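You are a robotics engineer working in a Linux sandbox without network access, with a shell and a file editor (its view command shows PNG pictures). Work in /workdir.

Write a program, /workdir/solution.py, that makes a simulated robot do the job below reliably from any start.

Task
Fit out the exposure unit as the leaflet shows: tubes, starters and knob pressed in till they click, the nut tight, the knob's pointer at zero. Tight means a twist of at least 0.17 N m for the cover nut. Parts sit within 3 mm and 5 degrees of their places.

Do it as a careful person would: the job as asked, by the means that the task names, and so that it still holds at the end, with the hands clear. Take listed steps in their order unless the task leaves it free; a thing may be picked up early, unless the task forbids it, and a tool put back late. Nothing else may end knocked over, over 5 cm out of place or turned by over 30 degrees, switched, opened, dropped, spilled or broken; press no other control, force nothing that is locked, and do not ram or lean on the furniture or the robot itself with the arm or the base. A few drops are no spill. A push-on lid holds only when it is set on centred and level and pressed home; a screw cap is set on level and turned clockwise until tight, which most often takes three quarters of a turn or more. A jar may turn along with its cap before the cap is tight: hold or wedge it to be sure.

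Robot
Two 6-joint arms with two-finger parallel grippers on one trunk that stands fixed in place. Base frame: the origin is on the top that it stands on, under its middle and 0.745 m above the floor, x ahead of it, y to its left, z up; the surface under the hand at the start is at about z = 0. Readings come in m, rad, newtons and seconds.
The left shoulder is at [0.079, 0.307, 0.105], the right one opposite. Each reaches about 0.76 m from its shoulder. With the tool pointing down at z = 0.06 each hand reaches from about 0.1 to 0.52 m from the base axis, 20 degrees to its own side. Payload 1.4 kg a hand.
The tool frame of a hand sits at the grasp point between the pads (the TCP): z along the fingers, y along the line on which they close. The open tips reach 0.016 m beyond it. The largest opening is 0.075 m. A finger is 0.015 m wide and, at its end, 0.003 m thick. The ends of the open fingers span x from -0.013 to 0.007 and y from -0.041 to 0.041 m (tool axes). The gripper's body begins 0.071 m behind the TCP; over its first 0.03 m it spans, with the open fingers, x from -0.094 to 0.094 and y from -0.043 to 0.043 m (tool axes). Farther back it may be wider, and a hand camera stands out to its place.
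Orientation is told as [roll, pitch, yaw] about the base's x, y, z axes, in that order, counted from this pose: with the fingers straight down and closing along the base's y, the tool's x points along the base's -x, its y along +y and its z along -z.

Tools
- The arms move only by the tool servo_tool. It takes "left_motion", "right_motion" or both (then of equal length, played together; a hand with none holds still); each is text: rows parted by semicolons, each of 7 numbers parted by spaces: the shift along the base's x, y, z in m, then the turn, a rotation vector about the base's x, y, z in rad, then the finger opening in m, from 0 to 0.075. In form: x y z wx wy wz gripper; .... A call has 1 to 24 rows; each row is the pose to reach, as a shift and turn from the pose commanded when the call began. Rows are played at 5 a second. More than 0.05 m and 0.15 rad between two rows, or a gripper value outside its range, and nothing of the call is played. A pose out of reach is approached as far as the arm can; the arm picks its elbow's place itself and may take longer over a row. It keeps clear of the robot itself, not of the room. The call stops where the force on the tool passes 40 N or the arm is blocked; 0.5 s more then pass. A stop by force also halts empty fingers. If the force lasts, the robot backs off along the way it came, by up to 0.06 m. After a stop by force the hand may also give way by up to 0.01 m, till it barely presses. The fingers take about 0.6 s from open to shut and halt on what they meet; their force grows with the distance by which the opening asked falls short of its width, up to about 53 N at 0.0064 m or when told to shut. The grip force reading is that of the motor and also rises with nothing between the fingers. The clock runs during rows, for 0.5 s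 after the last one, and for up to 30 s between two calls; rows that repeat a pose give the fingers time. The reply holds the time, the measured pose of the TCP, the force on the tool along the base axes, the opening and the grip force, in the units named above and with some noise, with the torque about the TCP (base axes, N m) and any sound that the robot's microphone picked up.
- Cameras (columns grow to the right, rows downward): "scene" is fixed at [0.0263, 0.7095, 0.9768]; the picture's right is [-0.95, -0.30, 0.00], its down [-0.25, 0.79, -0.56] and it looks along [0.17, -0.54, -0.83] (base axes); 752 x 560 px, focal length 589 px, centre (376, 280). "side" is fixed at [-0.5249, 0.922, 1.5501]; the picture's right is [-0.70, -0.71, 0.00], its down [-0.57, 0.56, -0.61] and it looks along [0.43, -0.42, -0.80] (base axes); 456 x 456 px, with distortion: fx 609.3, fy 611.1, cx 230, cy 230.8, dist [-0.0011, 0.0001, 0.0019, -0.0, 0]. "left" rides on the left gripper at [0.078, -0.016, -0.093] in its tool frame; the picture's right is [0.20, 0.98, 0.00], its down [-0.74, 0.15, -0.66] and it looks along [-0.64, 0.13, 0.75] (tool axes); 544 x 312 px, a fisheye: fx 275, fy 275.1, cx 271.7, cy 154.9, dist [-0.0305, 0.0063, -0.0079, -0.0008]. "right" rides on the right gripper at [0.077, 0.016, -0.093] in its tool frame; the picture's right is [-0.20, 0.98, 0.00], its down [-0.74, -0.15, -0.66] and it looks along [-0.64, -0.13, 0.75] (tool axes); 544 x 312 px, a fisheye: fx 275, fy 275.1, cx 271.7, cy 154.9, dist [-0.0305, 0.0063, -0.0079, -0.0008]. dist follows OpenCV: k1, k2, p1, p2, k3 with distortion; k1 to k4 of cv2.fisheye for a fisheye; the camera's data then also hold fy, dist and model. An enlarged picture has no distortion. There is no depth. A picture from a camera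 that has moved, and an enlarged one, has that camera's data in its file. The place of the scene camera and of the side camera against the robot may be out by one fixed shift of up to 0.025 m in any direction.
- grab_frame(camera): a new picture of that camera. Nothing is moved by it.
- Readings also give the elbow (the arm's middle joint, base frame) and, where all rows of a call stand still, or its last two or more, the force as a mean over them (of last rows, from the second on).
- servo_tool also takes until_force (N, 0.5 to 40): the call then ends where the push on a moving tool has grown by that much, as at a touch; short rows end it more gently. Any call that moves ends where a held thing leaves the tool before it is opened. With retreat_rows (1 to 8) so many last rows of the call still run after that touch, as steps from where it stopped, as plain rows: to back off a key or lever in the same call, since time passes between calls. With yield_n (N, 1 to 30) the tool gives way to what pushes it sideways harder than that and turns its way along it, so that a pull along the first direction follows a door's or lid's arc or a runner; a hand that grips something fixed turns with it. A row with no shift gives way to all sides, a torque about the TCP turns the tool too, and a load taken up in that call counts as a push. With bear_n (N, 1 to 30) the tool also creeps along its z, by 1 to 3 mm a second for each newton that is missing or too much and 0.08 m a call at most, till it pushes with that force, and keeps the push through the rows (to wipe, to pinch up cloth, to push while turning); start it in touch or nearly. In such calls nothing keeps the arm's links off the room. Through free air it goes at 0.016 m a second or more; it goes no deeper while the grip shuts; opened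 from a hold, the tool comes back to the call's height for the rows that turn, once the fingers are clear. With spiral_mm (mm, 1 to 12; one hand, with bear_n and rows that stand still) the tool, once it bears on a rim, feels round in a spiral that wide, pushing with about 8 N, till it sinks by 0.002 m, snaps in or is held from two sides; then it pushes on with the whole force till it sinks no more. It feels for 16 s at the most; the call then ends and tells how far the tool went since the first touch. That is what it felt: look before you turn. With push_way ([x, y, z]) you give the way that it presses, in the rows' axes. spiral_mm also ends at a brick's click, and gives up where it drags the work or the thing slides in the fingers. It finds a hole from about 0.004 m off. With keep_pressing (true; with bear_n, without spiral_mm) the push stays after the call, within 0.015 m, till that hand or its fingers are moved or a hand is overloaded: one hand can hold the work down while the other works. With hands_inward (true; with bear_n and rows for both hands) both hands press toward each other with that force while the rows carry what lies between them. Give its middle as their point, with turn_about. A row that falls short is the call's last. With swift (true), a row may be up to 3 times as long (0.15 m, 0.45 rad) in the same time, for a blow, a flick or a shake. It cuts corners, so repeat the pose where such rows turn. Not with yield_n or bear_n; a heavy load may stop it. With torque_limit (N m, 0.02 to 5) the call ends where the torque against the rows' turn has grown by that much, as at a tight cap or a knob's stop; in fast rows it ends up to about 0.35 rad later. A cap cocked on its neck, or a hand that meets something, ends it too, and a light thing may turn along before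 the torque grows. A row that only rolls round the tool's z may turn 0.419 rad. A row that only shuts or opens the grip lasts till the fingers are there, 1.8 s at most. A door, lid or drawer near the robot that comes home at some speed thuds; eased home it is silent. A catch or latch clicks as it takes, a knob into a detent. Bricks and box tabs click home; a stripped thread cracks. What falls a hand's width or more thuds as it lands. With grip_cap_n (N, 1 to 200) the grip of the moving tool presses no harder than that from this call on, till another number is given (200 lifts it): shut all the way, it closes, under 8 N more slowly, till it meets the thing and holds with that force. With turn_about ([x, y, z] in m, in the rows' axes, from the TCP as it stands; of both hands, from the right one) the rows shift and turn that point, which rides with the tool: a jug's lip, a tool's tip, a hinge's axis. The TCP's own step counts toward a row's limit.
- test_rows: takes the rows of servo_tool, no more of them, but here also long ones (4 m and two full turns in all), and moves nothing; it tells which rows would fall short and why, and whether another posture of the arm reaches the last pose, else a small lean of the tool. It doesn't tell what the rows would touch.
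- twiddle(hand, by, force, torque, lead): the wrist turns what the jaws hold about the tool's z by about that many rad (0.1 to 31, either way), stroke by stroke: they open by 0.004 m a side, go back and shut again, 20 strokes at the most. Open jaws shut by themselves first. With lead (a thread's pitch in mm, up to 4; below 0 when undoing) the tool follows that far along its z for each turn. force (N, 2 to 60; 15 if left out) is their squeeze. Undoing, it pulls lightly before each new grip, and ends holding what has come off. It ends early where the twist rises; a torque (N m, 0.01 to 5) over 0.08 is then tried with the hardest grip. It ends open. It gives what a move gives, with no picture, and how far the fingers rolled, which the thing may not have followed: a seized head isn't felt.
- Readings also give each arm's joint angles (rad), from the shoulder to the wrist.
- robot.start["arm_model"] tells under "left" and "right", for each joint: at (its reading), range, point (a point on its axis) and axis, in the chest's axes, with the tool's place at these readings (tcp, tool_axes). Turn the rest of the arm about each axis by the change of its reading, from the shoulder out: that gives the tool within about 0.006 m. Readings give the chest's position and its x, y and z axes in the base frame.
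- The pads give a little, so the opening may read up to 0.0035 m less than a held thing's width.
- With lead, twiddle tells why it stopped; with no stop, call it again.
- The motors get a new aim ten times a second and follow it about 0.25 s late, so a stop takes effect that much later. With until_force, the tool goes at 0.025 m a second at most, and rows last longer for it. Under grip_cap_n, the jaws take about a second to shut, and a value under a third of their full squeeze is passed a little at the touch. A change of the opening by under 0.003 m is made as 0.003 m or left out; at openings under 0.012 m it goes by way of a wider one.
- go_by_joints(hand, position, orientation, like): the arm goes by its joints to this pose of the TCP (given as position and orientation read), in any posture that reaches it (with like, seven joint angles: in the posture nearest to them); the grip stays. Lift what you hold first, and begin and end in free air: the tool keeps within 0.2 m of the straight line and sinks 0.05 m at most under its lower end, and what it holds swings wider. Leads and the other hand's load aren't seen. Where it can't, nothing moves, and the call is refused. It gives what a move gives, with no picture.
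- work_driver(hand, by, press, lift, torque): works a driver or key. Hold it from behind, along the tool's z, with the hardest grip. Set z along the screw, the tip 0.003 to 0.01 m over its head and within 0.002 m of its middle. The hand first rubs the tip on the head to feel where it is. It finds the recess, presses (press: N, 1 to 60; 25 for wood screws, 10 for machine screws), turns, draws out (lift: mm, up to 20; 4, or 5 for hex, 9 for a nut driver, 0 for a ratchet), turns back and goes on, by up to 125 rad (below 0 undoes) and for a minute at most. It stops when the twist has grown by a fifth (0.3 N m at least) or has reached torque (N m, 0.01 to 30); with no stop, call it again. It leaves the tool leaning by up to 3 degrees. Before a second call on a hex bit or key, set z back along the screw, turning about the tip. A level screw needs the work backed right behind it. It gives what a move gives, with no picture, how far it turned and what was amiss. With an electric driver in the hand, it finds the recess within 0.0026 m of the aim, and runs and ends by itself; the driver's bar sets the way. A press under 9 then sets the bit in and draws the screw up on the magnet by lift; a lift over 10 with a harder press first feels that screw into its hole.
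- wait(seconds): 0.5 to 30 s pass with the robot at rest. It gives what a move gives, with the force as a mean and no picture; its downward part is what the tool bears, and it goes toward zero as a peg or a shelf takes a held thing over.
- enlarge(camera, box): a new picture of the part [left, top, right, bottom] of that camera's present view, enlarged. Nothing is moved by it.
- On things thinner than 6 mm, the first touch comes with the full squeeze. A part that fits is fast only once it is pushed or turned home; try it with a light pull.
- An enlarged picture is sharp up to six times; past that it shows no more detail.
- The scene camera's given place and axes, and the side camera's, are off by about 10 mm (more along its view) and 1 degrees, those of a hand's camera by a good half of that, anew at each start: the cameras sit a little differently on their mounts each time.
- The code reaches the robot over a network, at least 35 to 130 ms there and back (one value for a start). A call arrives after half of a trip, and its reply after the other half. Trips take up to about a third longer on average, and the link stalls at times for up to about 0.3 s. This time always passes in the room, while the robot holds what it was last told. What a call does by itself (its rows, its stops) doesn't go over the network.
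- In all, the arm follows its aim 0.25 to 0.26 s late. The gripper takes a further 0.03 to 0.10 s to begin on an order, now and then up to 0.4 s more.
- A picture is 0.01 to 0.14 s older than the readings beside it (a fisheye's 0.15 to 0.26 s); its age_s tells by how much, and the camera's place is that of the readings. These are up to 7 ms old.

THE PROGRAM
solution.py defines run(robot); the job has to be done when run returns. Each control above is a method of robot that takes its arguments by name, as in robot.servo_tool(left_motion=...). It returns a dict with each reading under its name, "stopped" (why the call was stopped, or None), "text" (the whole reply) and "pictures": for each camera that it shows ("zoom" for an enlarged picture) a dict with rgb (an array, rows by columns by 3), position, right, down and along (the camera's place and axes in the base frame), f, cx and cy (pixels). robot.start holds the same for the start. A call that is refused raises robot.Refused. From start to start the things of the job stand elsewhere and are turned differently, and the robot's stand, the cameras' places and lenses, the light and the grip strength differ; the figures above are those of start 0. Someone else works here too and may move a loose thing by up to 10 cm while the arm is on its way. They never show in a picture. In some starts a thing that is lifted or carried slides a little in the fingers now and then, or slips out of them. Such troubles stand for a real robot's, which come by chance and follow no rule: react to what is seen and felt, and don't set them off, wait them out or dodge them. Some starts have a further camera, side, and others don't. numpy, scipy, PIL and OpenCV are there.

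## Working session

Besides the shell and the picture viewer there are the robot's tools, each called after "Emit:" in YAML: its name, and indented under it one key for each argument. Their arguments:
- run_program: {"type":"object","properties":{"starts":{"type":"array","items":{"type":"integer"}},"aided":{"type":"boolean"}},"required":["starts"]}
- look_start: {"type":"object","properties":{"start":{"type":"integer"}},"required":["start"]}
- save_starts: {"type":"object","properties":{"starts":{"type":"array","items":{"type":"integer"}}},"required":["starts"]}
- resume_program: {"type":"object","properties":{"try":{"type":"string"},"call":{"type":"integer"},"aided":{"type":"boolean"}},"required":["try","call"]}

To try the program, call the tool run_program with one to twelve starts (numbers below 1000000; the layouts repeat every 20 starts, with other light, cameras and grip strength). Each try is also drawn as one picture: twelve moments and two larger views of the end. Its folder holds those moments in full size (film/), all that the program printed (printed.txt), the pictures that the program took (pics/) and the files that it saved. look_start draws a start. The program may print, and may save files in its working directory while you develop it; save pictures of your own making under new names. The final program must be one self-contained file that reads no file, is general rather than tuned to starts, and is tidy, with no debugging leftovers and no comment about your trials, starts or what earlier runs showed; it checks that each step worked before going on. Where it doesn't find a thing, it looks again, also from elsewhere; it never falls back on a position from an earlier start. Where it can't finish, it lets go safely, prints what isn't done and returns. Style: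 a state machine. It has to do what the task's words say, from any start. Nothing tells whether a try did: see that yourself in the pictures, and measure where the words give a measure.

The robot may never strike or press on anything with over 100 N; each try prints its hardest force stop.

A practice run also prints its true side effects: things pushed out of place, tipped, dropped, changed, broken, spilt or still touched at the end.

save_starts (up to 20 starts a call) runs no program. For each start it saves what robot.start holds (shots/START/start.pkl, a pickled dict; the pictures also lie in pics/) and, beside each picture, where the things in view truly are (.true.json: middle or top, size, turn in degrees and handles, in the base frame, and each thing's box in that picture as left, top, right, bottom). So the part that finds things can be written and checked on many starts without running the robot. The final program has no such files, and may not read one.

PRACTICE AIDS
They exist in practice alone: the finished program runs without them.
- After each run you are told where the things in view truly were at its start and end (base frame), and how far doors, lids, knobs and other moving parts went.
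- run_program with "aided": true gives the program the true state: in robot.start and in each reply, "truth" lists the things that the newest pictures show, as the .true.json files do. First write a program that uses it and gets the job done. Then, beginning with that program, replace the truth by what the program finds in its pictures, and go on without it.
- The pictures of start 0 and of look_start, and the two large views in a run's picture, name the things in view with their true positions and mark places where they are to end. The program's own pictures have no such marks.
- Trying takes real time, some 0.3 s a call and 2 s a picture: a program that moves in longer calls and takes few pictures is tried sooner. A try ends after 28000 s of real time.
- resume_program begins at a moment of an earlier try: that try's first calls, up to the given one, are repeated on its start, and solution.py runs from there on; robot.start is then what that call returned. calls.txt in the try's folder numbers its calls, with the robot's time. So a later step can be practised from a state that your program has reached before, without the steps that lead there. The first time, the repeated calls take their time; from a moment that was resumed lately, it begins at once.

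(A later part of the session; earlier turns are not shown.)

```bash
cd /workdir; cat src/g_skills.py
```

```text
# ---------------------------------------------------------------- looking about

KNOWN = np.zeros((6, 6))
SIGHT = unit(np.array([0, -0.25, 1]))
ATTITUDES = combine(spins(24), np.array([pose(R=DOWN @ rot((a * DEG, b * DEG, 0))) for a in range(-30, 31, 15) for b in range(-30, 31, 15)]))
AROUND = np.r_[np.eye(3), -np.eye(3)]
NEAR = 0.42


class Part:
    """A part as far as it is known: its pose, the covariance of that, the arm that tells so, and its seat once it is in."""

    def __init__(self, kind, T, cov, witness):
        self.kind, self.T, self.cov, self.witness, self.seat = kind, T, cov, witness, None


class Bench:
    """The two arms and the parts, and the skills to get about and to look."""

    def __init__(self, robot):
        self.robot, self.board, self.parts, self.heard = robot, pose(), [], []
        self.arms = [Arm(robot, name, self.heard) for name in ("left", "right")]

    def bodies(self, without=None):
        return [(UNIT, pose()), (TUBE_REST, self.board), *[(part.kind.shape, part.T) for part in self.parts if part is not without]]

    def other(self, arm):
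        return self.arms[arm is self.arms[0]]

    def terrain(self, arm=None, without=None):
        """What stands on the table; for an arm also the robot itself, with the other arm parked."""
        fixed = [(shape, self.board) for shape in (BOARD, LEAFLET, WALLS)]
        pieces = [apply(T, P) for shape, T in fixed + self.bodies(without) for P in shape.pieces]
        if arm:
            other = self.other(arm)
            hand = apply(other.tool_at(other.parked), hand_points(WIDE)[1])[:, None] + 0.018 * AROUND
            limbs = arm_points(other, other.parked)[:, None] + 0.054 * AROUND
            parked = apply(inv(other.base), np.vstack([hand, limbs]).reshape(-1, 3))
            pieces += [apply(arm.base, P) for P in (*KEEP_OUT.pieces, parked)]
        return Terrain(pieces)

    def travel(self, arm, goal):
        """Takes the arm to these joint angles, with the other one out of the way."""
        for mover, target in ((self.other(arm), self.other(arm).parked), (arm, goal)):
            if not np.abs(mover.links - target).max() < (0.003 if mover is arm else 0.1):
                for links in route(mover, self.terrain(mover, mover.held), target):
                    mover.go(links, 0.12 if mover.held else 0.18)

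    def viewpoint(self, arm, target, distance, roll=None):
        """The cost and the joint angles of a pose from which the hand's camera has a free, steep view of the target."""
        tools = np.concatenate([ATTITUDES] * 3)
        reach = distance * np.repeat((1, 0.85, 1.25), len(ATTITUDES))
        tools[:, :3, 3] = target - np.einsum("nij,nj->ni", tools[:, :3, :3], apply(arm.mount, reach[:, None] * SIGHT))
        terrain, links, eyes = self.terrain(arm), arm.links_for(tools), (tools @ arm.mount)[:, :3, 3]
        cost = rate(arm, terrain, tools, WIDE, 0) + 3 * np.abs(np.log(reach / distance)) - 5 * unit(eyes - target)[:, 2]
        cost += np.interp(terrain.clearance(apply_all(tools, hand_points(WIDE)[0][::9])), (0.02, 0.05), (2, 0), left=np.inf)
        cost += 0.1 * np.abs(links - arm.links).sum(1) + (0 if roll is None else 2 * np.abs(links[:, 5] - roll))
        for k in np.argsort(cost)[:60]:
            free = cast([(UNIT, pose())], eyes[k], unit(target - eyes[k])[None])[0][0] > reach[k] - 0.02
            if np.isfinite(cost[k]) and free:
                return cost[k], links[k]
        return np.inf, None

    def look_at(self, target, distance, arms=None, roll=None):
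        """Points a hand's camera at the target; gives that arm, or None if neither can."""
        options = [(*self.viewpoint(arm, np.array(target), distance, roll), arm) for arm in arms or self.arms]
        _, links, arm = min(options, key=cheapness)
        if links is None:
            return None
        self.travel(arm, links)
        self.open_wide(arm)
        return arm

    def open_wide(self, arm):
        """Gets the fingers out of the camera's view, if there is room."""
        if arm.opening < WIDE and self.terrain(arm).clearance(apply(arm.tool, hand_points(WIDE)[0])) > 0.007:
            arm.set_fingers(WIDE)

    def see(self, arm, view, shape, T, cov, others, carried=False, alike=0.55, support=0.45, deviations=np.inf):
        """The pose of a shape that is expected at T, or None if the view does not show it within so many deviations."""
        doubt = arm.doubt(T, cov, carried)
        fit = locate(view, shape, T, doubt, others)
        shift = gap(fit.T, T)[:3]
        if fit.support < support or fit.points < 12 or shift @ inv(doubt[:3, :3]) @ shift > deviations ** 2:
            return None
        return arm.learn(view, T, cov, fit, carried) if likeness(view, shape, fit.T, others)[0] >= alike else None

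    def see_fingers(self, arm):
        """Finds out how the camera sits on the hand."""
        view = arm.photo(apply(arm.tool, [(0, side * (arm.width / 2 + 0.012), z) for side in (-1, 1) for z in (-0.03, 0.025)]))
        view.cover = []
        return self.see(arm, view, hand_shape(arm.width, shown=2), arm.tool, KNOWN, [], carried=True, alike=0) is not None

    def see_unit(self, arm, view):
        held = [(arm.held.kind.shape, arm.tool @ arm.grip)] if arm.held else []
        return self.see(arm, view, UNIT, pose(), KNOWN, self.bodies(arm.held)[1:] + held, alike=0) is not None

    def calibrate(self, arm):
        """Looks at the unit and the fingers from several sides."""
        seen = 0
        for roll, y in ((0, 0), (1.3, -0.08), (-1.3, -0.08), (0.6, 0.05), (-0.6, -0.04)):
            if seen < 3 and self.look_at((0, y, 0.03), 0.24, [arm], roll):
                seen += self.see_unit(arm, arm.photo())
                self.see_fingers(arm)
        if seen < 2:
            raise Trouble(f"the {arm.name} camera does not show the unit")

    def see_part(self, arm, part):
        kind, others = part.kind, self.bodies(part)
        view = arm.photo(apply(part.T, kind.shape.points * (1 + 0.012 / kind.radius)))
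        cov = part.cov + spread((0.01, 0.01, 0.002), 2) * (part.witness is not arm)
        T = self.see(arm, view, kind.shape, part.T, cov, others, support=0.33, deviations=4.5)
        if T is not None:
            part.T, part.cov, part.witness = put_right(view, kind, T, others), spread((0.0015, 0.0015, 0.0007), (1, 1, 2)), arm
        return T is not None and part.T[:3, 0] @ T[:3, 0] > 0

    def sits(self, arm, part, seat):
        """Whether the part is seen to sit in the seat, if need be from other sides."""
        kind = part.kind
        for attempt in range(3):
            if attempt:
                self.look_at(seat[:3, 3], 0.2 + kind.radius / 2, [arm], roll=1.5 - attempt)
            part.T, part.cov, part.witness = kind.nearest(seat, part.T), spread(0.003, 3), arm
            if self.see_unit(arm, arm.photo()) and self.see_part(arm, part):
                off = gap(part.T, kind.nearest(seat, part.T))
                if norm(off[:2]) < 0.003 and abs(off[2]) < 0.004 and norm(off[3:6 - (kind is KNOB)]) < 4 * DEG:
                    part.T = kind.nearest(seat, part.T)
                    return True
        return False

    def see_held(self, arm, view):
        """Finds out how the part sits in the fingers: still as it was taken, or slid and swung between the pads."""
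        kind, tool, others = arm.held.kind, arm.tool, self.bodies(arm.held)

        def belief(T, slide, swing):
            about = lever(T[:3, 3] - apply(tool, 0.01 * EZ))
            return about @ spread((slide, 0.0003, slide), (1, swing, 1), tool[:3, :3]) @ about.T

        T = tool @ arm.taken
        cov = belief(T, 0.001, 1.5)
        fit = locate(view, kind.shape, T, arm.doubt(T, cov, True), others)
        if fit.support < 0.8:
            swings = np.linspace(-10, 10, 21) * min(0.0025 / kind.radius, 5 * DEG)
            poses = [tool @ pose(0.01 * EZ, rot(swing * EY)) @ pose(-0.01 * EZ) @ arm.taken for swing in swings]
            for _, start in search(view, kind.shape, poses, grid(0.014, 0.001, tool[:3, 0], tool[:3, 2]), 3, others, keep=3):
                wide = belief(start, 0.003, 4)
                slid = Fit([view], kind.shape, start, arm.doubt(start, wide, True), others, widths=(5, 3, 1.5, 1))
                if slid.support > max(fit.support + 0.08, 0.4) and likeness(view, kind.shape, slid.T, others)[0] > 0.55:
                    T, cov, fit, arm.taken = start, wide, slid, inv(tool) @ slid.T
        seen = fit.support > 0.25
        if seen:
            T = arm.learn(view, T, cov, fit, carried=True)
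            arm.grip = inv(arm.tool) @ T
            if kind is not COVER:
                slide = inv(T) @ put_right(view, kind, T, others)
                arm.grip, arm.taken = arm.grip @ slide, arm.taken @ slide
        return seen

    def see_pointer(self, arm, knob):
        """The angle by which the seated knob's pointer is off zero."""
        if self.see_unit(arm, arm.photo()) and self.see_part(arm, knob):
            T, view = pose(knob.T[:3, 3], yaw=yaw_of(knob.T)), arm.photo(apply(knob.T, 0.025 * AROUND))
            fit = Fit([view], Shape([POINTER]), T, spread((0.001, 0.001, 0.0001), (0.1, 0.1, 8)),
                      [(Shape(rounds=[KNOB_BODY]), T)], widths=(5, 3, 1.5, 1), spacing=3)
            if fit.support > 0.5:
                return yaw_of(fit.T)
        raise Trouble("the knob's pointer does not show")

    def missing(self):
        return [kind for kind in KINDS if sum(part.kind is kind for part in self.parts) < len(kind.seats)]

    def known(self, kind, place, within=0.016):
        return any(norm(place - part.T[:len(place), 3]) < within for part in self.parts if part.kind is kind)

    def note(self, arm, view, kind, fit):
        """Adds a part that was found, unless it is known already."""
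        T, cov = settled(kind, put_right(view, kind, fit.T, self.bodies()), view.T[:3, 3], self.terrain(), self.board)
        taken = [kind.shape.contains(apply(inv(part.T), T[:3, 3]), 0.003) for part in self.parts if part.kind is kind]
        fresh = on_table(T[:3, 3]) and not any(taken)
        if fresh:
            self.parts.append(Part(kind, T, cov, arm))
        return fresh

    def scan_for_large(self, arm, view, kind, level, sure):
        """Notes the parts of a large kind that are well in sight; gives the places of those that are not."""
        doubtful = []
        while kind in self.missing() and len(doubtful) < 2:
            known = [(part.kind.shape, part.T) for part in self.parts if part.seat is None or part.kind is kind]
            view.blank_out([(LEAFLET, self.board), (STAND, arm.base), *known, *doubtful] + [(UNIT, pose())] * (level == 0))
            fit = find_large(view, kind, level, self.bodies())
            if fit is None:
                break
            if fit.shown < sure or norm(fit.T[:3, 3] - view.T[:3, 3]) > NEAR:
                doubtful.append((kind.shape, fit.T))
            elif not self.note(arm, view, kind, fit):
                break
        return [T[:2, 3] for _, T in doubtful]

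    def scan_for_small(self, arm, view, kind):
        """Notes the parts of a small kind that a closer picture confirms; gives the places of the other likely spots."""
        view.blank_out([(LEAFLET, self.board), (STAND, arm.base), *[(part.kind.shape, part.T) for part in self.parts if part.kind.mark]])
        eye, leads = view.T[:3, 3], []
        for uv in spots(view, kind.mark, 2.5e-5, 1.5e-3)[:6]:
            ray = view.rays(uv)
            level = max(eye[2] + ray[2] * cast([*self.bodies(), (BOARD, self.board)], eye, ray[None])[0][0], TABLE)
            place = view.on_level(uv, level + 0.014)
            if kind in self.missing() and on_table(place) and not self.known(kind, place):
                closer = norm(place - eye) < NEAR and arm.photo(place + 0.036 * AROUND)
                fit = closer and find_small(closer, kind, place, level, self.bodies())
                if fit:
                    self.note(arm, closer, kind, fit)
                else:
                    leads.append(place[:2])
        return leads

    def scan(self, arm, levels, sure):
        """Looks for the missing parts from where the arm is; gives the places that deserve a closer look."""
        view, leads = arm.photo(), []
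        for kind in reversed(self.missing()):
            if kind.mark:
                leads += [(kind, place) for place in self.scan_for_small(arm, view, kind)]
            else:
                leads += [(kind, place) for level in levels for place in self.scan_for_large(arm, view, kind, level, sure)]
        return leads


# ---------------------------------------------------------------- handling

TIGHT = 0.33  # N m as read; the wrist's friction makes up about 0.06 of it
LIGHT = 25  # N; a grip that slips before it can do harm


class Hands(Bench):
    """The skills to take parts and to fit them."""

    def grasp(self, part, move, trusting):
        """Comes down on the part, aiming by eye on the way, and shuts the fingers on it."""
        arm, kind = move.arm, part.kind

        def tool(share):
            return move.backed_off(kind.nearest(part.T, move.start) @ move.grip, share)

        self.travel(arm, arm.links_for(tool(1)))
        self.open_wide(arm)
        try:
            for share in (0.4, 0):
                if not self.see_part(arm, part) and not trusting:
                    raise Trouble(f"the {kind.name} is not where it was")
                if share:
                    arm.set_fingers(move.width + SPARE)
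                arm.slide(tool(share))
            arm.home_in(tool(0), apply(tool(0), EZ * 0.01), np.array([0.0013, 0.0013, 0.001, 0.03, 0.03, 0.03]))
            off = gap(inv(tool(0)) @ arm.tool, pose()) * (1, 0, 1, 0, 1, 0)
            self.pinch(arm, kind, move.width)
        except Trouble:
            if move.way[1].any():
                arm.set_fingers(move.width + SPARE)
                arm.go(arm.links_for(tool(1)), 0.06)
            raise
        arm.held, arm.grip = part, inv(move.grip @ pose(off[:3], rot(off[3:])))
        arm.taken = arm.grip

    @staticmethod
    def pinch(arm, kind, width, squeeze=200):
        arm.set_fingers(0, squeeze)
        if not -0.004 < arm.width - width < 0.003:
            raise Trouble(f"the fingers missed the {kind.name}")

    def check_hold(self, arm, move, points=np.zeros((0, 3))):
        """Makes sure that the part is still held, and how; the picture takes in the points as well."""
        kind = arm.held.kind
        view = arm.photo(np.vstack([apply(arm.tool @ arm.grip, kind.shape.points * (1 + 0.008 / kind.radius)), points]))
        if len(points):
            self.see_unit(arm, view)
        if arm.width < move.width - 0.004 or not self.see_held(arm, view) and kind.weight < 1:
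            raise Trouble(f"the {kind.name} has slipped in the fingers")

    def let_go(self, arm):
        """Opens the hand and lifts it clear."""
        part, arm.held = arm.held, None
        if part:
            part.T, part.cov, part.witness = arm.tool @ arm.grip, spread((0.003, 0.003, 0.002), 4), arm
        arm.bear()
        arm.relax()
        arm.set_fingers(min(arm.width + SPARE, WIDE) if arm.opening == 0 else arm.opening)
        arm.go(lifted(arm, arm.links, 0.045), 0.06)

    def put_down(self, arm, T):
        part, kind = arm.held, arm.held.kind
        self.travel(arm, arm.links_for(raised(T, 0.03) @ inv(arm.grip)))
        self.see_held(arm, arm.photo(apply(arm.tool @ arm.grip, kind.shape.points * 1.4)))
        T = kind.nearest(T, arm.tool @ arm.grip)
        arm.slide(raised(T, 0.006) @ inv(arm.grip))
        arm.grope([raised(T, -0.002) @ inv(arm.grip)])
        self.let_go(arm)
        R = turn_onto(T[:3, 2], EZ) @ T[:3, :3] if T[2, 2] > 0.8 else T[:3, :3]
        part.T = kind.resting(R, *part.T[:2, 3], apply(T, kind.shape.points)[:, 2].min())
        part.cov = spread((0.004, 0.004, 0.0007), (1, 1, 4))

    def put_away(self, arm, origin):
        """Puts the held part on free ground or back where it came from, or else straight down; one that is fast stays."""
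        kind, terrain = arm.held.kind, self.terrain(arm, arm.held)
        arm.bear()
        arm.relax()
        higher = lifted(arm, arm.links, 0.02)
        arm.go(higher, 0.04)
        if arm.tool[2, 3] < arm.tool_at(higher)[2, 3] - 0.012:
            return self.let_go(arm)
        sites, cost = rest_sites(terrain, kind, 3000)
        back = np.inf if within_unit(origin) else 2 if kind.mark else -5
        sites, cost = combine(np.array([origin, *sites]), kind.turns), np.repeat([back, *cost], len(kind.turns))
        cost = cost + rate(arm, terrain, raised(sites, 0.004) @ inv(arm.grip), arm.width + SPARE, 0.03)
        cost += 4 * norm(sites[:, :3, 3] - arm.tool[:3, 3], axis=1)
        try:
            if np.isfinite(cost.min()):
                return self.put_down(arm, sites[cost.argmin()])
        except Trouble as trouble:
            print(f"Setback: {trouble}.")
        if arm.held and arm.width > 0.002:
            below = np.vstack([apply(arm.grip, kind.cloud), *hand_points(arm.width)])
            arm.go(lifted(arm, arm.links, -max(terrain.headroom(apply(arm.tool, below), [0])[0], 0)), 0.04)
        self.let_go(arm)

    def offset(self, arm, seat):
        """How far the held part is from its seat."""
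        now = arm.tool @ arm.grip
        return gap(now, arm.held.kind.nearest(seat, now))

    def past_rims(self, arm, seat):
        """The poses by which one side of the held part dips past each rim and slides to the wall, and the other follows."""
        kind, poses = arm.held.kind, []
        extent = np.abs(kind.shape.points @ seat[:3, :3].T).max(0)
        for height, axes, dip, leeway in kind.guides:
            options = []
            for side in np.outer((1, -1), axes * np.where(apply(arm.tool, arm.grip[:3, 3]) > arm.tool[:3, 3], 1, -1)):
                tilt = np.cross(EZ, side * dip / extent)
                steps = [(height + dip * axes.sum() + 0.003, -leeway, tilt), (height, -leeway, tilt), (height, leeway + 0.002, tilt),
                         (max(height - dip, kind.drop), leeway + 0.002, 0 * tilt)]
                options.append([moved(seat, z * EZ + shift * side, turn) for z, shift, turn in steps])
            poses += max(options, key=lambda option: min(arm.room(arm.links_for(option @ inv(arm.grip))).min(), 0.02))
        return poses

    def into_round(self, arm, seat, whim):
        """The poses by which the held part, leaning, hooks the rim of a round fit, slides till that centres it, and rights itself."""
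        kind, terrain, options = arm.held.kind, self.terrain(arm, arm.held), []
        foot = pose(kind.shape.lo[2] * EZ)
        leans, before, past, deep = ((12, 7, 0), -0.003, 0.006, 0.003) if kind.peg else ((20, 13, 7), -0.0015, 0.008, 0.007)
        for way, most in itertools.product(spins(12)[:, :3, 0], leans):
            lean = min(most * DEG, 0.008 / (kind.shape.points @ seat[:3, :3].T @ way).max())
            tilt, onward = lean * np.cross(EZ, way), way if kind.peg else -way
            steps = [(0.005, before, tilt), (-deep, before, tilt), (-deep - 0.0005, past, tilt), (-deep - 0.0015, 0.6 * past, 0 * tilt),
                     (-0.007, 0.001, 0 * tilt)]
            poses = np.array([moved(seat @ foot, (kind.entry + z) * EZ + shift * onward, turn) for z, shift, turn in steps]) @ inv(foot)
            cost = rate(arm, terrain, poses[:3] @ inv(arm.grip), arm.width, 0).max()
            options.append((min(cost, 50) - 25 * lean + whim * CHANCE.random(), list(poses)))
        return min(options, key=cheapness)[1]

    def insert(self, move, whim):
        """Lowers the held part into its seat; gives the height at which it came to rest."""
        arm, kind = move.arm, move.arm.held.kind
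        seat = raised(move.end, -kind.drop)
        corners = (apply(seat, kind.shape.points)[::7, None] + 0.025 * AROUND).reshape(-1, 3)
        self.travel(arm, arm.links_for(raised(seat, kind.lift) @ inv(arm.grip)))
        if not self.see_unit(arm, arm.photo()) and kind not in (REFLECTOR, PANE):
            raise Trouble("the unit is not where it was")
        self.check_hold(arm, move, corners)
        seat = kind.nearest(seat, arm.tool @ arm.grip)
        poses = self.past_rims(arm, seat) if kind.guides else self.into_round(arm, seat, whim)
        arm.slide(poses[0] @ inv(arm.grip))
        self.check_hold(arm, move, corners)
        if not kind.guides:
            turn = 0.0008 / max(kind.radius, 0.02)
            tolerance = np.array([0.001, 0.001, 0.002, 2 * turn, 2 * turn, 0.1 if kind.round else turn])
            arm.home_in(poses[0] @ inv(arm.grip), apply(poses[0], kind.shape.lo[2] * EZ), tolerance)
        arm.grope([T @ inv(arm.grip) for T in [*poses[1:], raised(seat, kind.drop - 0.0015)]])
        if kind.home < self.offset(arm, seat)[2] < kind.entry - 0.003:
            self.jiggle(arm, seat)
        for each in self.arms:
            each.allow_for_drift()
        return self.offset(arm, seat)[2]

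    def jiggle(self, arm, seat):
        """Works a part that hangs on an edge round in a small circle."""
        kind = arm.held.kind
        turn = min(0.002 / kind.radius, 2 * DEG)
        ring = [moved(seat, (0.003 * np.cos(a), 0.003 * np.sin(a), kind.drop), turn * np.sin(2.5 * a) * EZ) for a in np.linspace(0, 4 * np.pi, 17)]
        arm.grope([T @ inv(arm.grip) for T in [*ring, raised(seat, kind.drop - 0.0015)]])

    def last_catch(self):
        """What was last heard of a catch: "click" as it took, "pop" as it let go, or None."""
        return next((sound.replace("snap", "click") for sound in reversed(self.heard) if sound in ("snap", "click", "pop")), None)

    def press_home(self, arm):
        """Presses the held part down until it clicks, and a little more."""
        for force in (12, 18, 23, 28, 32):
            done = self.last_catch() == "click"
            arm.push(force)
            if done and force > 15:
                break
        arm.push(0)

    def holds_fast(self, arm):
        """Whether the held part withstands a light pull."""
        arm.relax()
        before = arm.tool
        arm.grope([raised(before, 0.01)])
        rise = arm.tool[2, 3] - before[2, 3]
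        arm.relax()
        return rise < 0.004 and self.last_catch() != "pop"

    def turning_arc(self, part, seat):
        """The arm and its tool poses, five degrees apart, for the best clockwise stroke round a part in its seat."""
        options, round_about = [], combine(seat[None], spins(72)[::-1])
        for arm in self.arms:
            terrain = self.terrain(arm, part)
            for tilt in TILTS[2:-2]:
                tools = round_about @ grips([0.004 * EZ], EY, -EZ, [tilt], 0.006)[0]
                cost = rate(arm, terrain, tools, part.kind.widths[0] + SPARE, 0.02)
                for first, count in itertools.product(range(72), (7, 13, 19, 25, 31)):
                    k = (first + np.arange(count)) % 72
                    options.append((cost[k].max() + cost[k].mean() + abs(tilt) / 16 + 60 / count, arm, tools[k]))
        cost, arm, tools = min(options, key=cheapness)
        if not np.isfinite(cost):
            raise Trouble(f"no way was found to turn the {part.kind.name}")
        return arm, tools

    def come_round(self, arm, part, tool):
        """Brings the open fingers down on either side of a seated round part."""
        self.travel(arm, arm.links_for(raised(tool, 0.03)))
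        arm.set_fingers(part.kind.widths[0] + SPARE)
        if not self.see_unit(arm, arm.photo()):
            raise Trouble("the unit is not where it was")
        arm.slide(tool)
        arm.home_in(tool, apply(tool, EZ * 0.01), np.array([0.0015, 0.0015, 0.002, 0.03, 0.03, 0.05]))

    def run_down(self, arm, tools):
        """One stroke on the nut with a light grip, and the way back; tells whether the nut has begun to bite."""
        self.pinch(arm, NUT, NUT.widths[0], LIGHT)
        arm.follow(arm.links_for(raised(tools[1:], -0.002)), free=False)
        bites = arm.twist > 0.115
        arm.set_fingers(NUT.widths[0] + SPARE, LIGHT)
        arm.follow(arm.links_for(tools[::-1]))
        return bites

    def pull_tight(self, arm, tools):
        """Turns the nut step by step with the hardest grip; tells whether the twist has shown it to be tight."""
        self.pinch(arm, NUT, NUT.widths[0])
        links, twists = arm.links_for(tools), [0.0]
        for before, after in zip(links, links[1:]):
            arm.follow([after], free=False, start=before)
            twists.append(arm.twist)
            if min(twists[-2:]) > TIGHT:
                return True
        arm.set_fingers(NUT.widths[0] + SPARE)
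        arm.follow(links[::-1])
        return False
```

```bash
cd /workdir; cat src/a_base.py src/e_arm.py
```

```text
import itertools
import re

import cv2
import numpy as np
from scipy import ndimage
from scipy.spatial.transform import Rotation

# ---------------------------------------------------------------- rigid motions

DEG = np.pi / 180
EX, EY, EZ = np.eye(3)
DOWN = np.diag([-1.0, 1.0, -1.0])
norm = np.linalg.norm


def rot(v):
    return cv2.Rodrigues(np.asarray(v, float))[0]


def rotvec(R):
    return Rotation.from_matrix(R).as_rotvec()


def unit(v):
    return v / (norm(v, axis=-1, keepdims=True) + 1e-12)


def pose(p=(0, 0, 0), R=None, yaw=0.0):
    T = np.eye(4)
    T[:3, :3] = rot(EZ * yaw) if R is None else R
    T[:3, 3] = p
    return T


def inv(T):
    return np.linalg.inv(T)


def apply(T, P):
    return np.asarray(P, float) @ T[:3, :3].T + T[:3, 3]


def apply_all(poses, P):
    return P @ np.swapaxes(poses[:, :3, :3], 1, 2) + poses[:, None, :3, 3]


def raised(T, height):
    return pose(EZ * height) @ T


def moved(T, shift=(0, 0, 0), turn=(0, 0, 0)):
    """T shifted, and turned about its own origin, along the axes of the outer frame."""
    return pose(T[:3, 3] + shift, rot(turn) @ T[:3, :3])


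def spins(count):
    return np.array([pose(yaw=2 * np.pi * k / count) for k in range(count)])


def combine(A, B):
    return (A[:, None] @ B[None]).reshape(-1, 4, 4)


def gap(A, B):
    """The shift and turn that take pose B to pose A."""
    return np.r_[A[:3, 3] - B[:3, 3], rotvec(A[:3, :3] @ B[:3, :3].T)]


def yaw_of(T):
    return np.arctan2(T[1, 0], T[0, 0])


def squared_up(R):
    u, _, v = np.linalg.svd(R)
    return u @ v


def turn_onto(a, b):
    """The shortest rotation that takes direction a to direction b."""
    axis = np.cross(a, b)
    return rot(unit(axis) * np.arctan2(norm(axis), a @ b))


def spread(shift, turn, R=np.eye(3)):
    """Covariance of a pose from its deviations (m, degrees) along the axes R."""
    S = np.r_[np.broadcast_to(shift, 3), np.broadcast_to(turn, 3) * DEG]
    B = np.kron(np.eye(2), R)
    return B @ np.diag(S ** 2) @ B.T


def lever(arm):
    """Maps a shift and turn at one point to those of a point that lies `arm` from it."""
    B = np.eye(6)
    B[:3, 3:] = np.cross(np.eye(3), arm).T
    return B


# ---------------------------------------------------------------- the arms

WIDE = 0.075


class Trouble(Exception):
    """A step did not go as it should."""


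class Arm:
    """An arm with its hand camera. It learns from pictures where the tool truly is, and works round the friction.

    A link's true angle is its reading, plus an offset, a sag under weight, a give under the motor's push and a
    local rest. A Kalman filter estimates these along with the arm's foot and the camera's mount."""

    FRICTION = np.array([(0.0072, 0.004, 0.004, 0.013, 0.0125, 0.013), (0, 0.00227, 0.0024, 0.0039, 0.02, 0)])
    PLAY = np.array([0.011, 0.04, 0.026, 0.022, 0.022, 0.02])
    RIPPLE = np.array([0.0012, 0.0025, 0.0025, 0.002, 0.0018, 0.002])
    STIFFNESS = np.array([80, 80, 80, 10, 10, 10])
    LOCAL = np.array([0.001, 0.001, 0.001, 0.0025, 0.002, 0.004])

    def __init__(self, robot, name, heard):
        self.robot, self.name, self.side, self.heard = robot, name, 1 if name == "left" else -1, heard
        self.linkage = Linkage(robot.start["arm_model"][name], np.array(robot.start["chest position"]), self.side)
        self.base, self.mount = pose(), self.linkage.mirror * MOUNT @ np.diag([self.side, self.side, 1, 1])
        self.terms = np.array([np.zeros(6), (0, 0.001, 0.001, 0.013, 0.018, 0), (0.45, 0, 0, 0.12, 0.25, 0.05), np.zeros(6)])
        doubt = [np.full(6, 0.035), (0, 0.001, 0.002, 0.01, 0.01, 0), (0.12, 0.03, 0.03, 0.1, 0.1, 0.1), self.LOCAL,
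                 (0.02, 0.02, 0.006, 0.012, 0.012, 0.03), (0.0045, 0.0045, 0.0045, 0.01, 0.01, 0.01)]
        self.cov = np.diag(np.concatenate(doubt) ** 2)
        self.lens = View(robot.start["pictures"][name])
        self.read(robot.start)
        self.aim, self.opening, self.squeeze = self.q.copy(), WIDE, 200
        self.held = self.grip = self.taken = None
        self.load, self.brace = np.zeros(6), np.zeros(6)
        self.parked = self.linkage.inverse(pose((0.24, 0.3 * self.side, 0.17), rot(-0.3 * EY) @ DOWN))
        self.parked[0] = -0.8 if name == "left" else 0
        self.gains = self.white_balance()

    # where the tool is

    def read(self, reply):
        R = Rotation.from_euler("xyz", reply[self.name + "_orientation"]).as_matrix() @ DOWN
        self.q = self.linkage.inverse(pose(reply[self.name + "_position"], R))
        self.width = reply[self.name + "_grip_width"]
        self.force, self.twist = np.array(reply[self.name + "_wrist_force"]), reply[self.name + "_wrist_torque"][2]

    def torques(self, q, own=1.0):
        return self.linkage.weight_torques(q, *self.load.reshape(2, 3), own)

    def band(self, q):
        """How far each motor trails its aim for friction, which grows with the load."""
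        return self.FRICTION[0] + self.FRICTION[1] * np.abs(self.torques(q))

    def factors(self, q, lag):
        return np.ones(6), self.torques(q), -np.clip(lag, -self.PLAY, self.PLAY), np.ones(6)

    def bias(self, q, lag=0.0):
        return sum(term * factor for term, factor in zip(self.terms, self.factors(q, lag)))

    @property
    def links(self):
        return self.q + self.bias(self.q, self.aim - self.q)

    def tool_at(self, links):
        return self.base @ self.linkage.forward(links)

    def links_for(self, T):
        return self.linkage.inverse(inv(self.base) @ T)

    def room(self, links):
        return self.linkage.room(links - self.bias(links))

    @property
    def tool(self):
        return self.tool_at(self.links)

    def jacobian(self, point):
        places, axes = self.linkage.joints(self.links)
        axes = axes @ self.base[:3, :3].T
        return np.c_[np.cross(axes, point - apply(self.base, places)), axes].T

    # looking

    def white_balance(self):
        """The colour gains that make the fingers look grey."""
        self.lens.T = self.tool @ self.mount
        uv = self.lens.lattice(3).reshape(-1, 2)
        depth = cast([(hand_shape(self.width), self.tool)], self.lens.T[:3, 3], self.lens.rays(uv))[0]
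        colours = self.lens.rgb[self.lens.pixels(uv[np.isfinite(depth)])]
        grey = colours[colours.sum(1) <= np.percentile(colours.sum(1), 70)].mean(0) + 1
        return grey.mean() / grey

    def photo(self, points=None):
        """A picture from the hand's camera: the whole view, or enlarged about some points."""
        self.lens.T = self.tool @ self.mount
        if points is None:
            reply = self.robot.grab_frame(camera=self.name)
        else:
            uv = np.clip(self.lens.project(points), 0, self.lens.size)
            size = int(np.clip(np.ptp(uv, axis=0).max() + 30, 130, self.lens.size[1]))
            corner = np.clip((uv.min(0) + uv.max(0) - size) / 2, 0, self.lens.size - size).astype(int)
            box = [int(value) for value in (*corner, *(corner + size))]
            reply = self.robot.enlarge(camera=self.name, box=box)
        self.listen(reply)
        view = View(reply["pictures"][self.name if points is None else "zoom"], self.gains)
        view.T, view.cover = self.lens.T, [(hand_shape(self.width, slack=0.001), self.tool)]
        return view

    def influence(self, point, carried):
        """How the filter's errors move the place at which something seems to be."""
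        J, R = self.jacobian(point), np.kron(np.eye(2), self.tool[:3, :3])
        arm = [J * factor for factor in self.factors(self.q, self.aim - self.q)] + [lever(point - self.base[:3, 3])]
        return -np.c_[np.hstack(arm) * (not carried), lever(point - (self.tool @ self.mount)[:3, 3]) @ R]

    def doubt(self, T, cov, carried=False):
        """The covariance of the pose at which a thing will show, if its own is cov."""
        G = self.influence(T[:3, 3], carried)
        return cov + G @ self.cov @ G.T + 1e-12 * np.eye(6)

    def learn(self, view, T, cov, fit, carried=False):
        """Shares what a fit found out between the filter and the thing expected at T; gives the thing's pose."""
        S, tool = self.doubt(T, cov, carried), self.tool
        gain = self.cov @ self.influence(T[:3, 3], carried).T @ inv(S)
        step, own = gain @ gap(fit.T, T), cov @ inv(S) @ gap(fit.T, T)
        self.cov = self.cov - gain @ (S - fit.cov) @ gain.T
        self.terms = self.terms + step[:24].reshape(4, 6)
        self.base, self.mount = moved(self.base, step[24:27], step[27:30]), moved(self.mount, step[30:33], step[33:])
        T, seen = moved(T, own[:3], own[3:]), inv(view.T) @ fit.T
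        if carried:
            T = self.tool @ self.mount @ seen
        else:
            self.base = T @ inv(self.tool @ self.mount @ seen) @ self.base
        view.T = self.tool @ self.mount
        view.cover = [(shape, self.tool @ inv(tool) @ at) for shape, at in view.cover]
        return T

    def allow_for_drift(self, shift=0.001):
        """Widens the doubt about the unit's place, as it may slide when it is touched."""
        about = lever(self.base[:3, 3])
        self.cov[24:30, 24:30] += about @ spread((shift, shift, 0), (0, 0, 400 * shift)) @ about.T

    # moving

    def listen(self, reply):
        self.heard += re.findall(r"snap|click|pop|thud|crack", reply["text"].partition("heard:")[2].partition("\n")[0])

    def call(self, control, **arguments):
        before, reply = self.q, getattr(self.robot, control)(**arguments)
        self.read(reply)
        self.listen(reply)
        keep = np.ones(36)
        keep[18:24] = np.exp(-np.abs(self.q - before).sum() / 0.6)
        self.terms[3] *= keep[18]
        self.cov *= np.outer(keep, keep)
        self.cov[18:24, 18:24] += np.diag((1 - keep[18] ** 2) * self.LOCAL ** 2)
        return reply

    def bracing(self, aims):
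        return -self.torques(aims, own=0.037) / self.STIFFNESS

    def rows(self, angles, opening):
        """The rows that lead from the last command through these joint angles, as the robot's controls take them."""
        start = self.linkage.forward(self.aim + self.brace)
        rows = [(*gap(T, start), opening) for T in self.linkage.forward(angles)]
        return {self.name + "_motion": "; ".join(" ".join(f"{value:.5f}" for value in row) for row in rows)}

    def would_reach(self, path, opening):
        """Whether the robot would let the links go through these angles."""
        path = np.vstack([np.linspace(self.links, path[0], 8)[1:], path[1:]])
        if self.room(path).min() < 0:
            return False
        aims = path - self.bias(path)
        return "fall short" not in self.robot.test_rows(**self.rows(aims + self.bracing(aims), opening))["text"]

    def play(self, aims, rest=2, **options):
        """Commands these joint angles row by row, braced against the load; raises Trouble if the robot stops."""
        fade = np.r_[np.linspace(1, 0, len(aims) + 1)[1:], np.zeros(rest)]
        aims = np.array([*aims, *[aims[-1]] * rest])
        braces = self.bracing(aims) + fade[:, None] * (self.brace - self.bracing(self.aim))
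        aims = np.clip(aims + braces, self.linkage.low + 0.008, self.linkage.high - 0.008) - braces
        for part in np.split(np.arange(len(aims)), range(24, len(aims), 24)):
            reply = self.call("servo_tool", **self.rows(aims[part] + braces[part], self.opening), **options)
            self.aim, self.brace = aims[part[-1]].copy(), braces[part[-1]]
            if reply["stopped"]:
                self.aim, self.brace = self.q.copy(), np.zeros(6)
                raise Trouble(f"the {self.name} arm was stopped: {reply['stopped']}")
            if "out of reach" in reply["text"]:
                self.aim = self.q + np.clip(self.aim - self.q, -self.band(self.q), self.band(self.q))
                raise Trouble(f"the {self.name} arm fell short")
        return reply

    def bear(self, push=0.0):
        """Sets the load that the next rows brace against: the held part's weight, less a downward push (N) on it."""
        weight, point = (self.held.kind.weight, self.grip[:3, 3]) if self.held else (0.0, TIP * EZ)
        self.load = np.r_[(push - weight) * EZ, point * (1, self.side, 1)]

    def push(self, force):
        """Bears straight down with this force (N), on something that keeps the tool where it is."""
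        before, flex = self.load[2], self.bias(self.q)
        self.bear(force)
        rows = 2 + int(abs(self.load[2] - before) / 3.5)
        return self.play(np.linspace(self.aim, self.aim + flex - self.bias(self.q), rows)[1:])

    def relax(self):
        """Takes all strain out of the joints."""
        self.play(self.paced([self.aim, self.q], 0.1))

    def paced(self, path, speed):
        """The joint path cut into rows that move the tool at about this speed (m/s)."""
        path = np.array(path)
        fine = np.concatenate([np.linspace(a, b, 12)[1:] for a, b in zip(path, path[1:])])
        T = self.linkage.forward(np.vstack([path[:1], fine]))
        turns = Rotation.from_matrix(T[1:, :3, :3] @ np.swapaxes(T[:-1, :3, :3], 1, 2)).magnitude()
        effort = np.r_[0, np.cumsum(np.maximum(norm(np.diff(T[:, :3, 3], axis=0), axis=1), turns / 3)) + 1e-9]
        count = int(np.ceil(effort[-1] / (speed / 5)))
        steps = np.r_[0.5, np.ones(count - 1), 0.5, 0.25] if count > 1 else np.ones(1)
        marks = steps.cumsum() / steps.sum() * effort[-1]
        return np.stack([np.interp(marks, effort, column) for column in np.vstack([path[:1], fine]).T], 1)

    def follow(self, rows, free=True, start=None):
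        """Takes the links from where they are, or were last sent, through these angles, leading each joint by its friction."""
        at, aim, aims = self.links if start is None else start, self.aim.copy(), []
        way, run = np.where(np.abs(self.aim - self.q) > 0.6 * self.band(self.q), np.sign(self.aim - self.q), 0), np.zeros(6)
        for links in rows:
            go = np.abs(links - at) > 0.0012
            turn = go & (np.sign(links - at) != way)
            way = np.where(go, np.sign(links - at), way)
            lag = way * self.band(links)
            led = links - self.bias(links, lag) + lag
            run = np.where(turn, 0, run) + go * np.abs(links - at)
            onward = aim + (links - at) - (self.bias(links) - self.bias(at))
            aim = np.where(turn | (go & (run > 0.05)), led, np.where(go, onward, aim))
            at = np.where(go, links, at)
            aims.append(aim)
        reply = self.play(self.paced([self.aim, *aims], 0.2) if self.jumps(aims) else aims, rest=3)
        self.aim += 0.3 * free * (run > 0.025) * np.clip(self.q + lag - self.aim, -0.008, 0.008)
        return reply

    def go(self, links, speed=0.17):
        return self.follow(self.paced([self.links, links], speed))

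    def jumps(self, aims):
        T = self.linkage.forward(np.array([self.aim, *aims]))
        steps = np.array([gap(b, a) for a, b in zip(T, T[1:])])
        return max(norm(steps[:, :3], axis=1).max() / 0.047, norm(steps[:, 3:], axis=1).max() / 0.14) > 1

    def line(self, T):
        """The joint path on which the tool goes straight to T."""
        now = self.tool
        step = gap(T, now)
        path = self.links_for(np.array([moved(now, k * step[:3], k * step[3:]) for k in np.linspace(0, 1, 5)[1:]]))
        if self.room(path).min() < min(0, self.room(self.links) - 0.01):
            raise Trouble(f"the {self.name} arm cannot reach there")
        return path

    def slide(self, T, speed=0.06):
        """Takes the tool straight to T; raises Trouble if something keeps it from sinking or from rising."""
        way = np.sign(T[2, 3] - self.tool[2, 3])
        self.follow(self.paced([self.links, *self.line(T)], speed))
        if way * (T[2, 3] - self.tool[2, 3]) > 0.009:
            raise Trouble(f"something holds the {self.name} hand back")

    def grope(self, poses):
        """Goes slowly through poses that may lie a little inside what the held part touches."""
        path = [self.links, *self.links_for(np.array(poses))]
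        if self.room(np.array(path[1:])).min() < -0.02:
            raise Trouble(f"the {self.name} arm cannot reach there")
        return self.follow(np.vstack([np.vstack([self.paced([a, b], 0.018), b]) for a, b in zip(path, path[1:])]), free=False)

    def home_in(self, T, point, tolerance):
        """Nudges single joints until the tool is at T, within tolerances taken at the point."""
        choices, pressed = np.array(list(itertools.product((False, True), repeat=6))), 0.0
        for _ in range(4):
            error = lever(point - T[:3, 3]) @ gap(T, self.tool) / tolerance
            pressed -= error[2] * tolerance[2]
            if max(norm(error[:2]), abs(error[2]), norm(error[3:5]), abs(error[5])) < 1:
                return
            if pressed > 0.014:
                raise Trouble(f"something is under the {self.name} hand")
            J, lag, band = self.jacobian(point) / tolerance[:, None], self.aim - self.q, self.band(self.q)
            steps = np.linalg.pinv(J * choices[:, None], 1e-6) @ error
            turning = steps * lag < 0.6 * band * np.abs(steps)
            scatter = choices * self.RIPPLE * np.where(turning, 1.0, 0.6)
            cost = ((steps @ J.T - error) ** 2).sum(1) + scatter ** 2 @ (J ** 2).sum(0)
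            best = 1 + cost[1:].argmin()
            way = np.sign(steps[best])
            led = steps[best] + (0.85 * way * band - lag) * (1 + self.terms[2]) * turning[best]
            self.play(self.paced([self.aim, self.aim + led * choices[best]], 0.1))

    def set_fingers(self, opening, squeeze=200):
        cap = {} if squeeze == self.squeeze else {"grip_cap_n": squeeze}
        self.opening, self.squeeze = opening, squeeze
        return self.play([self.aim], rest=2, **cap)
```

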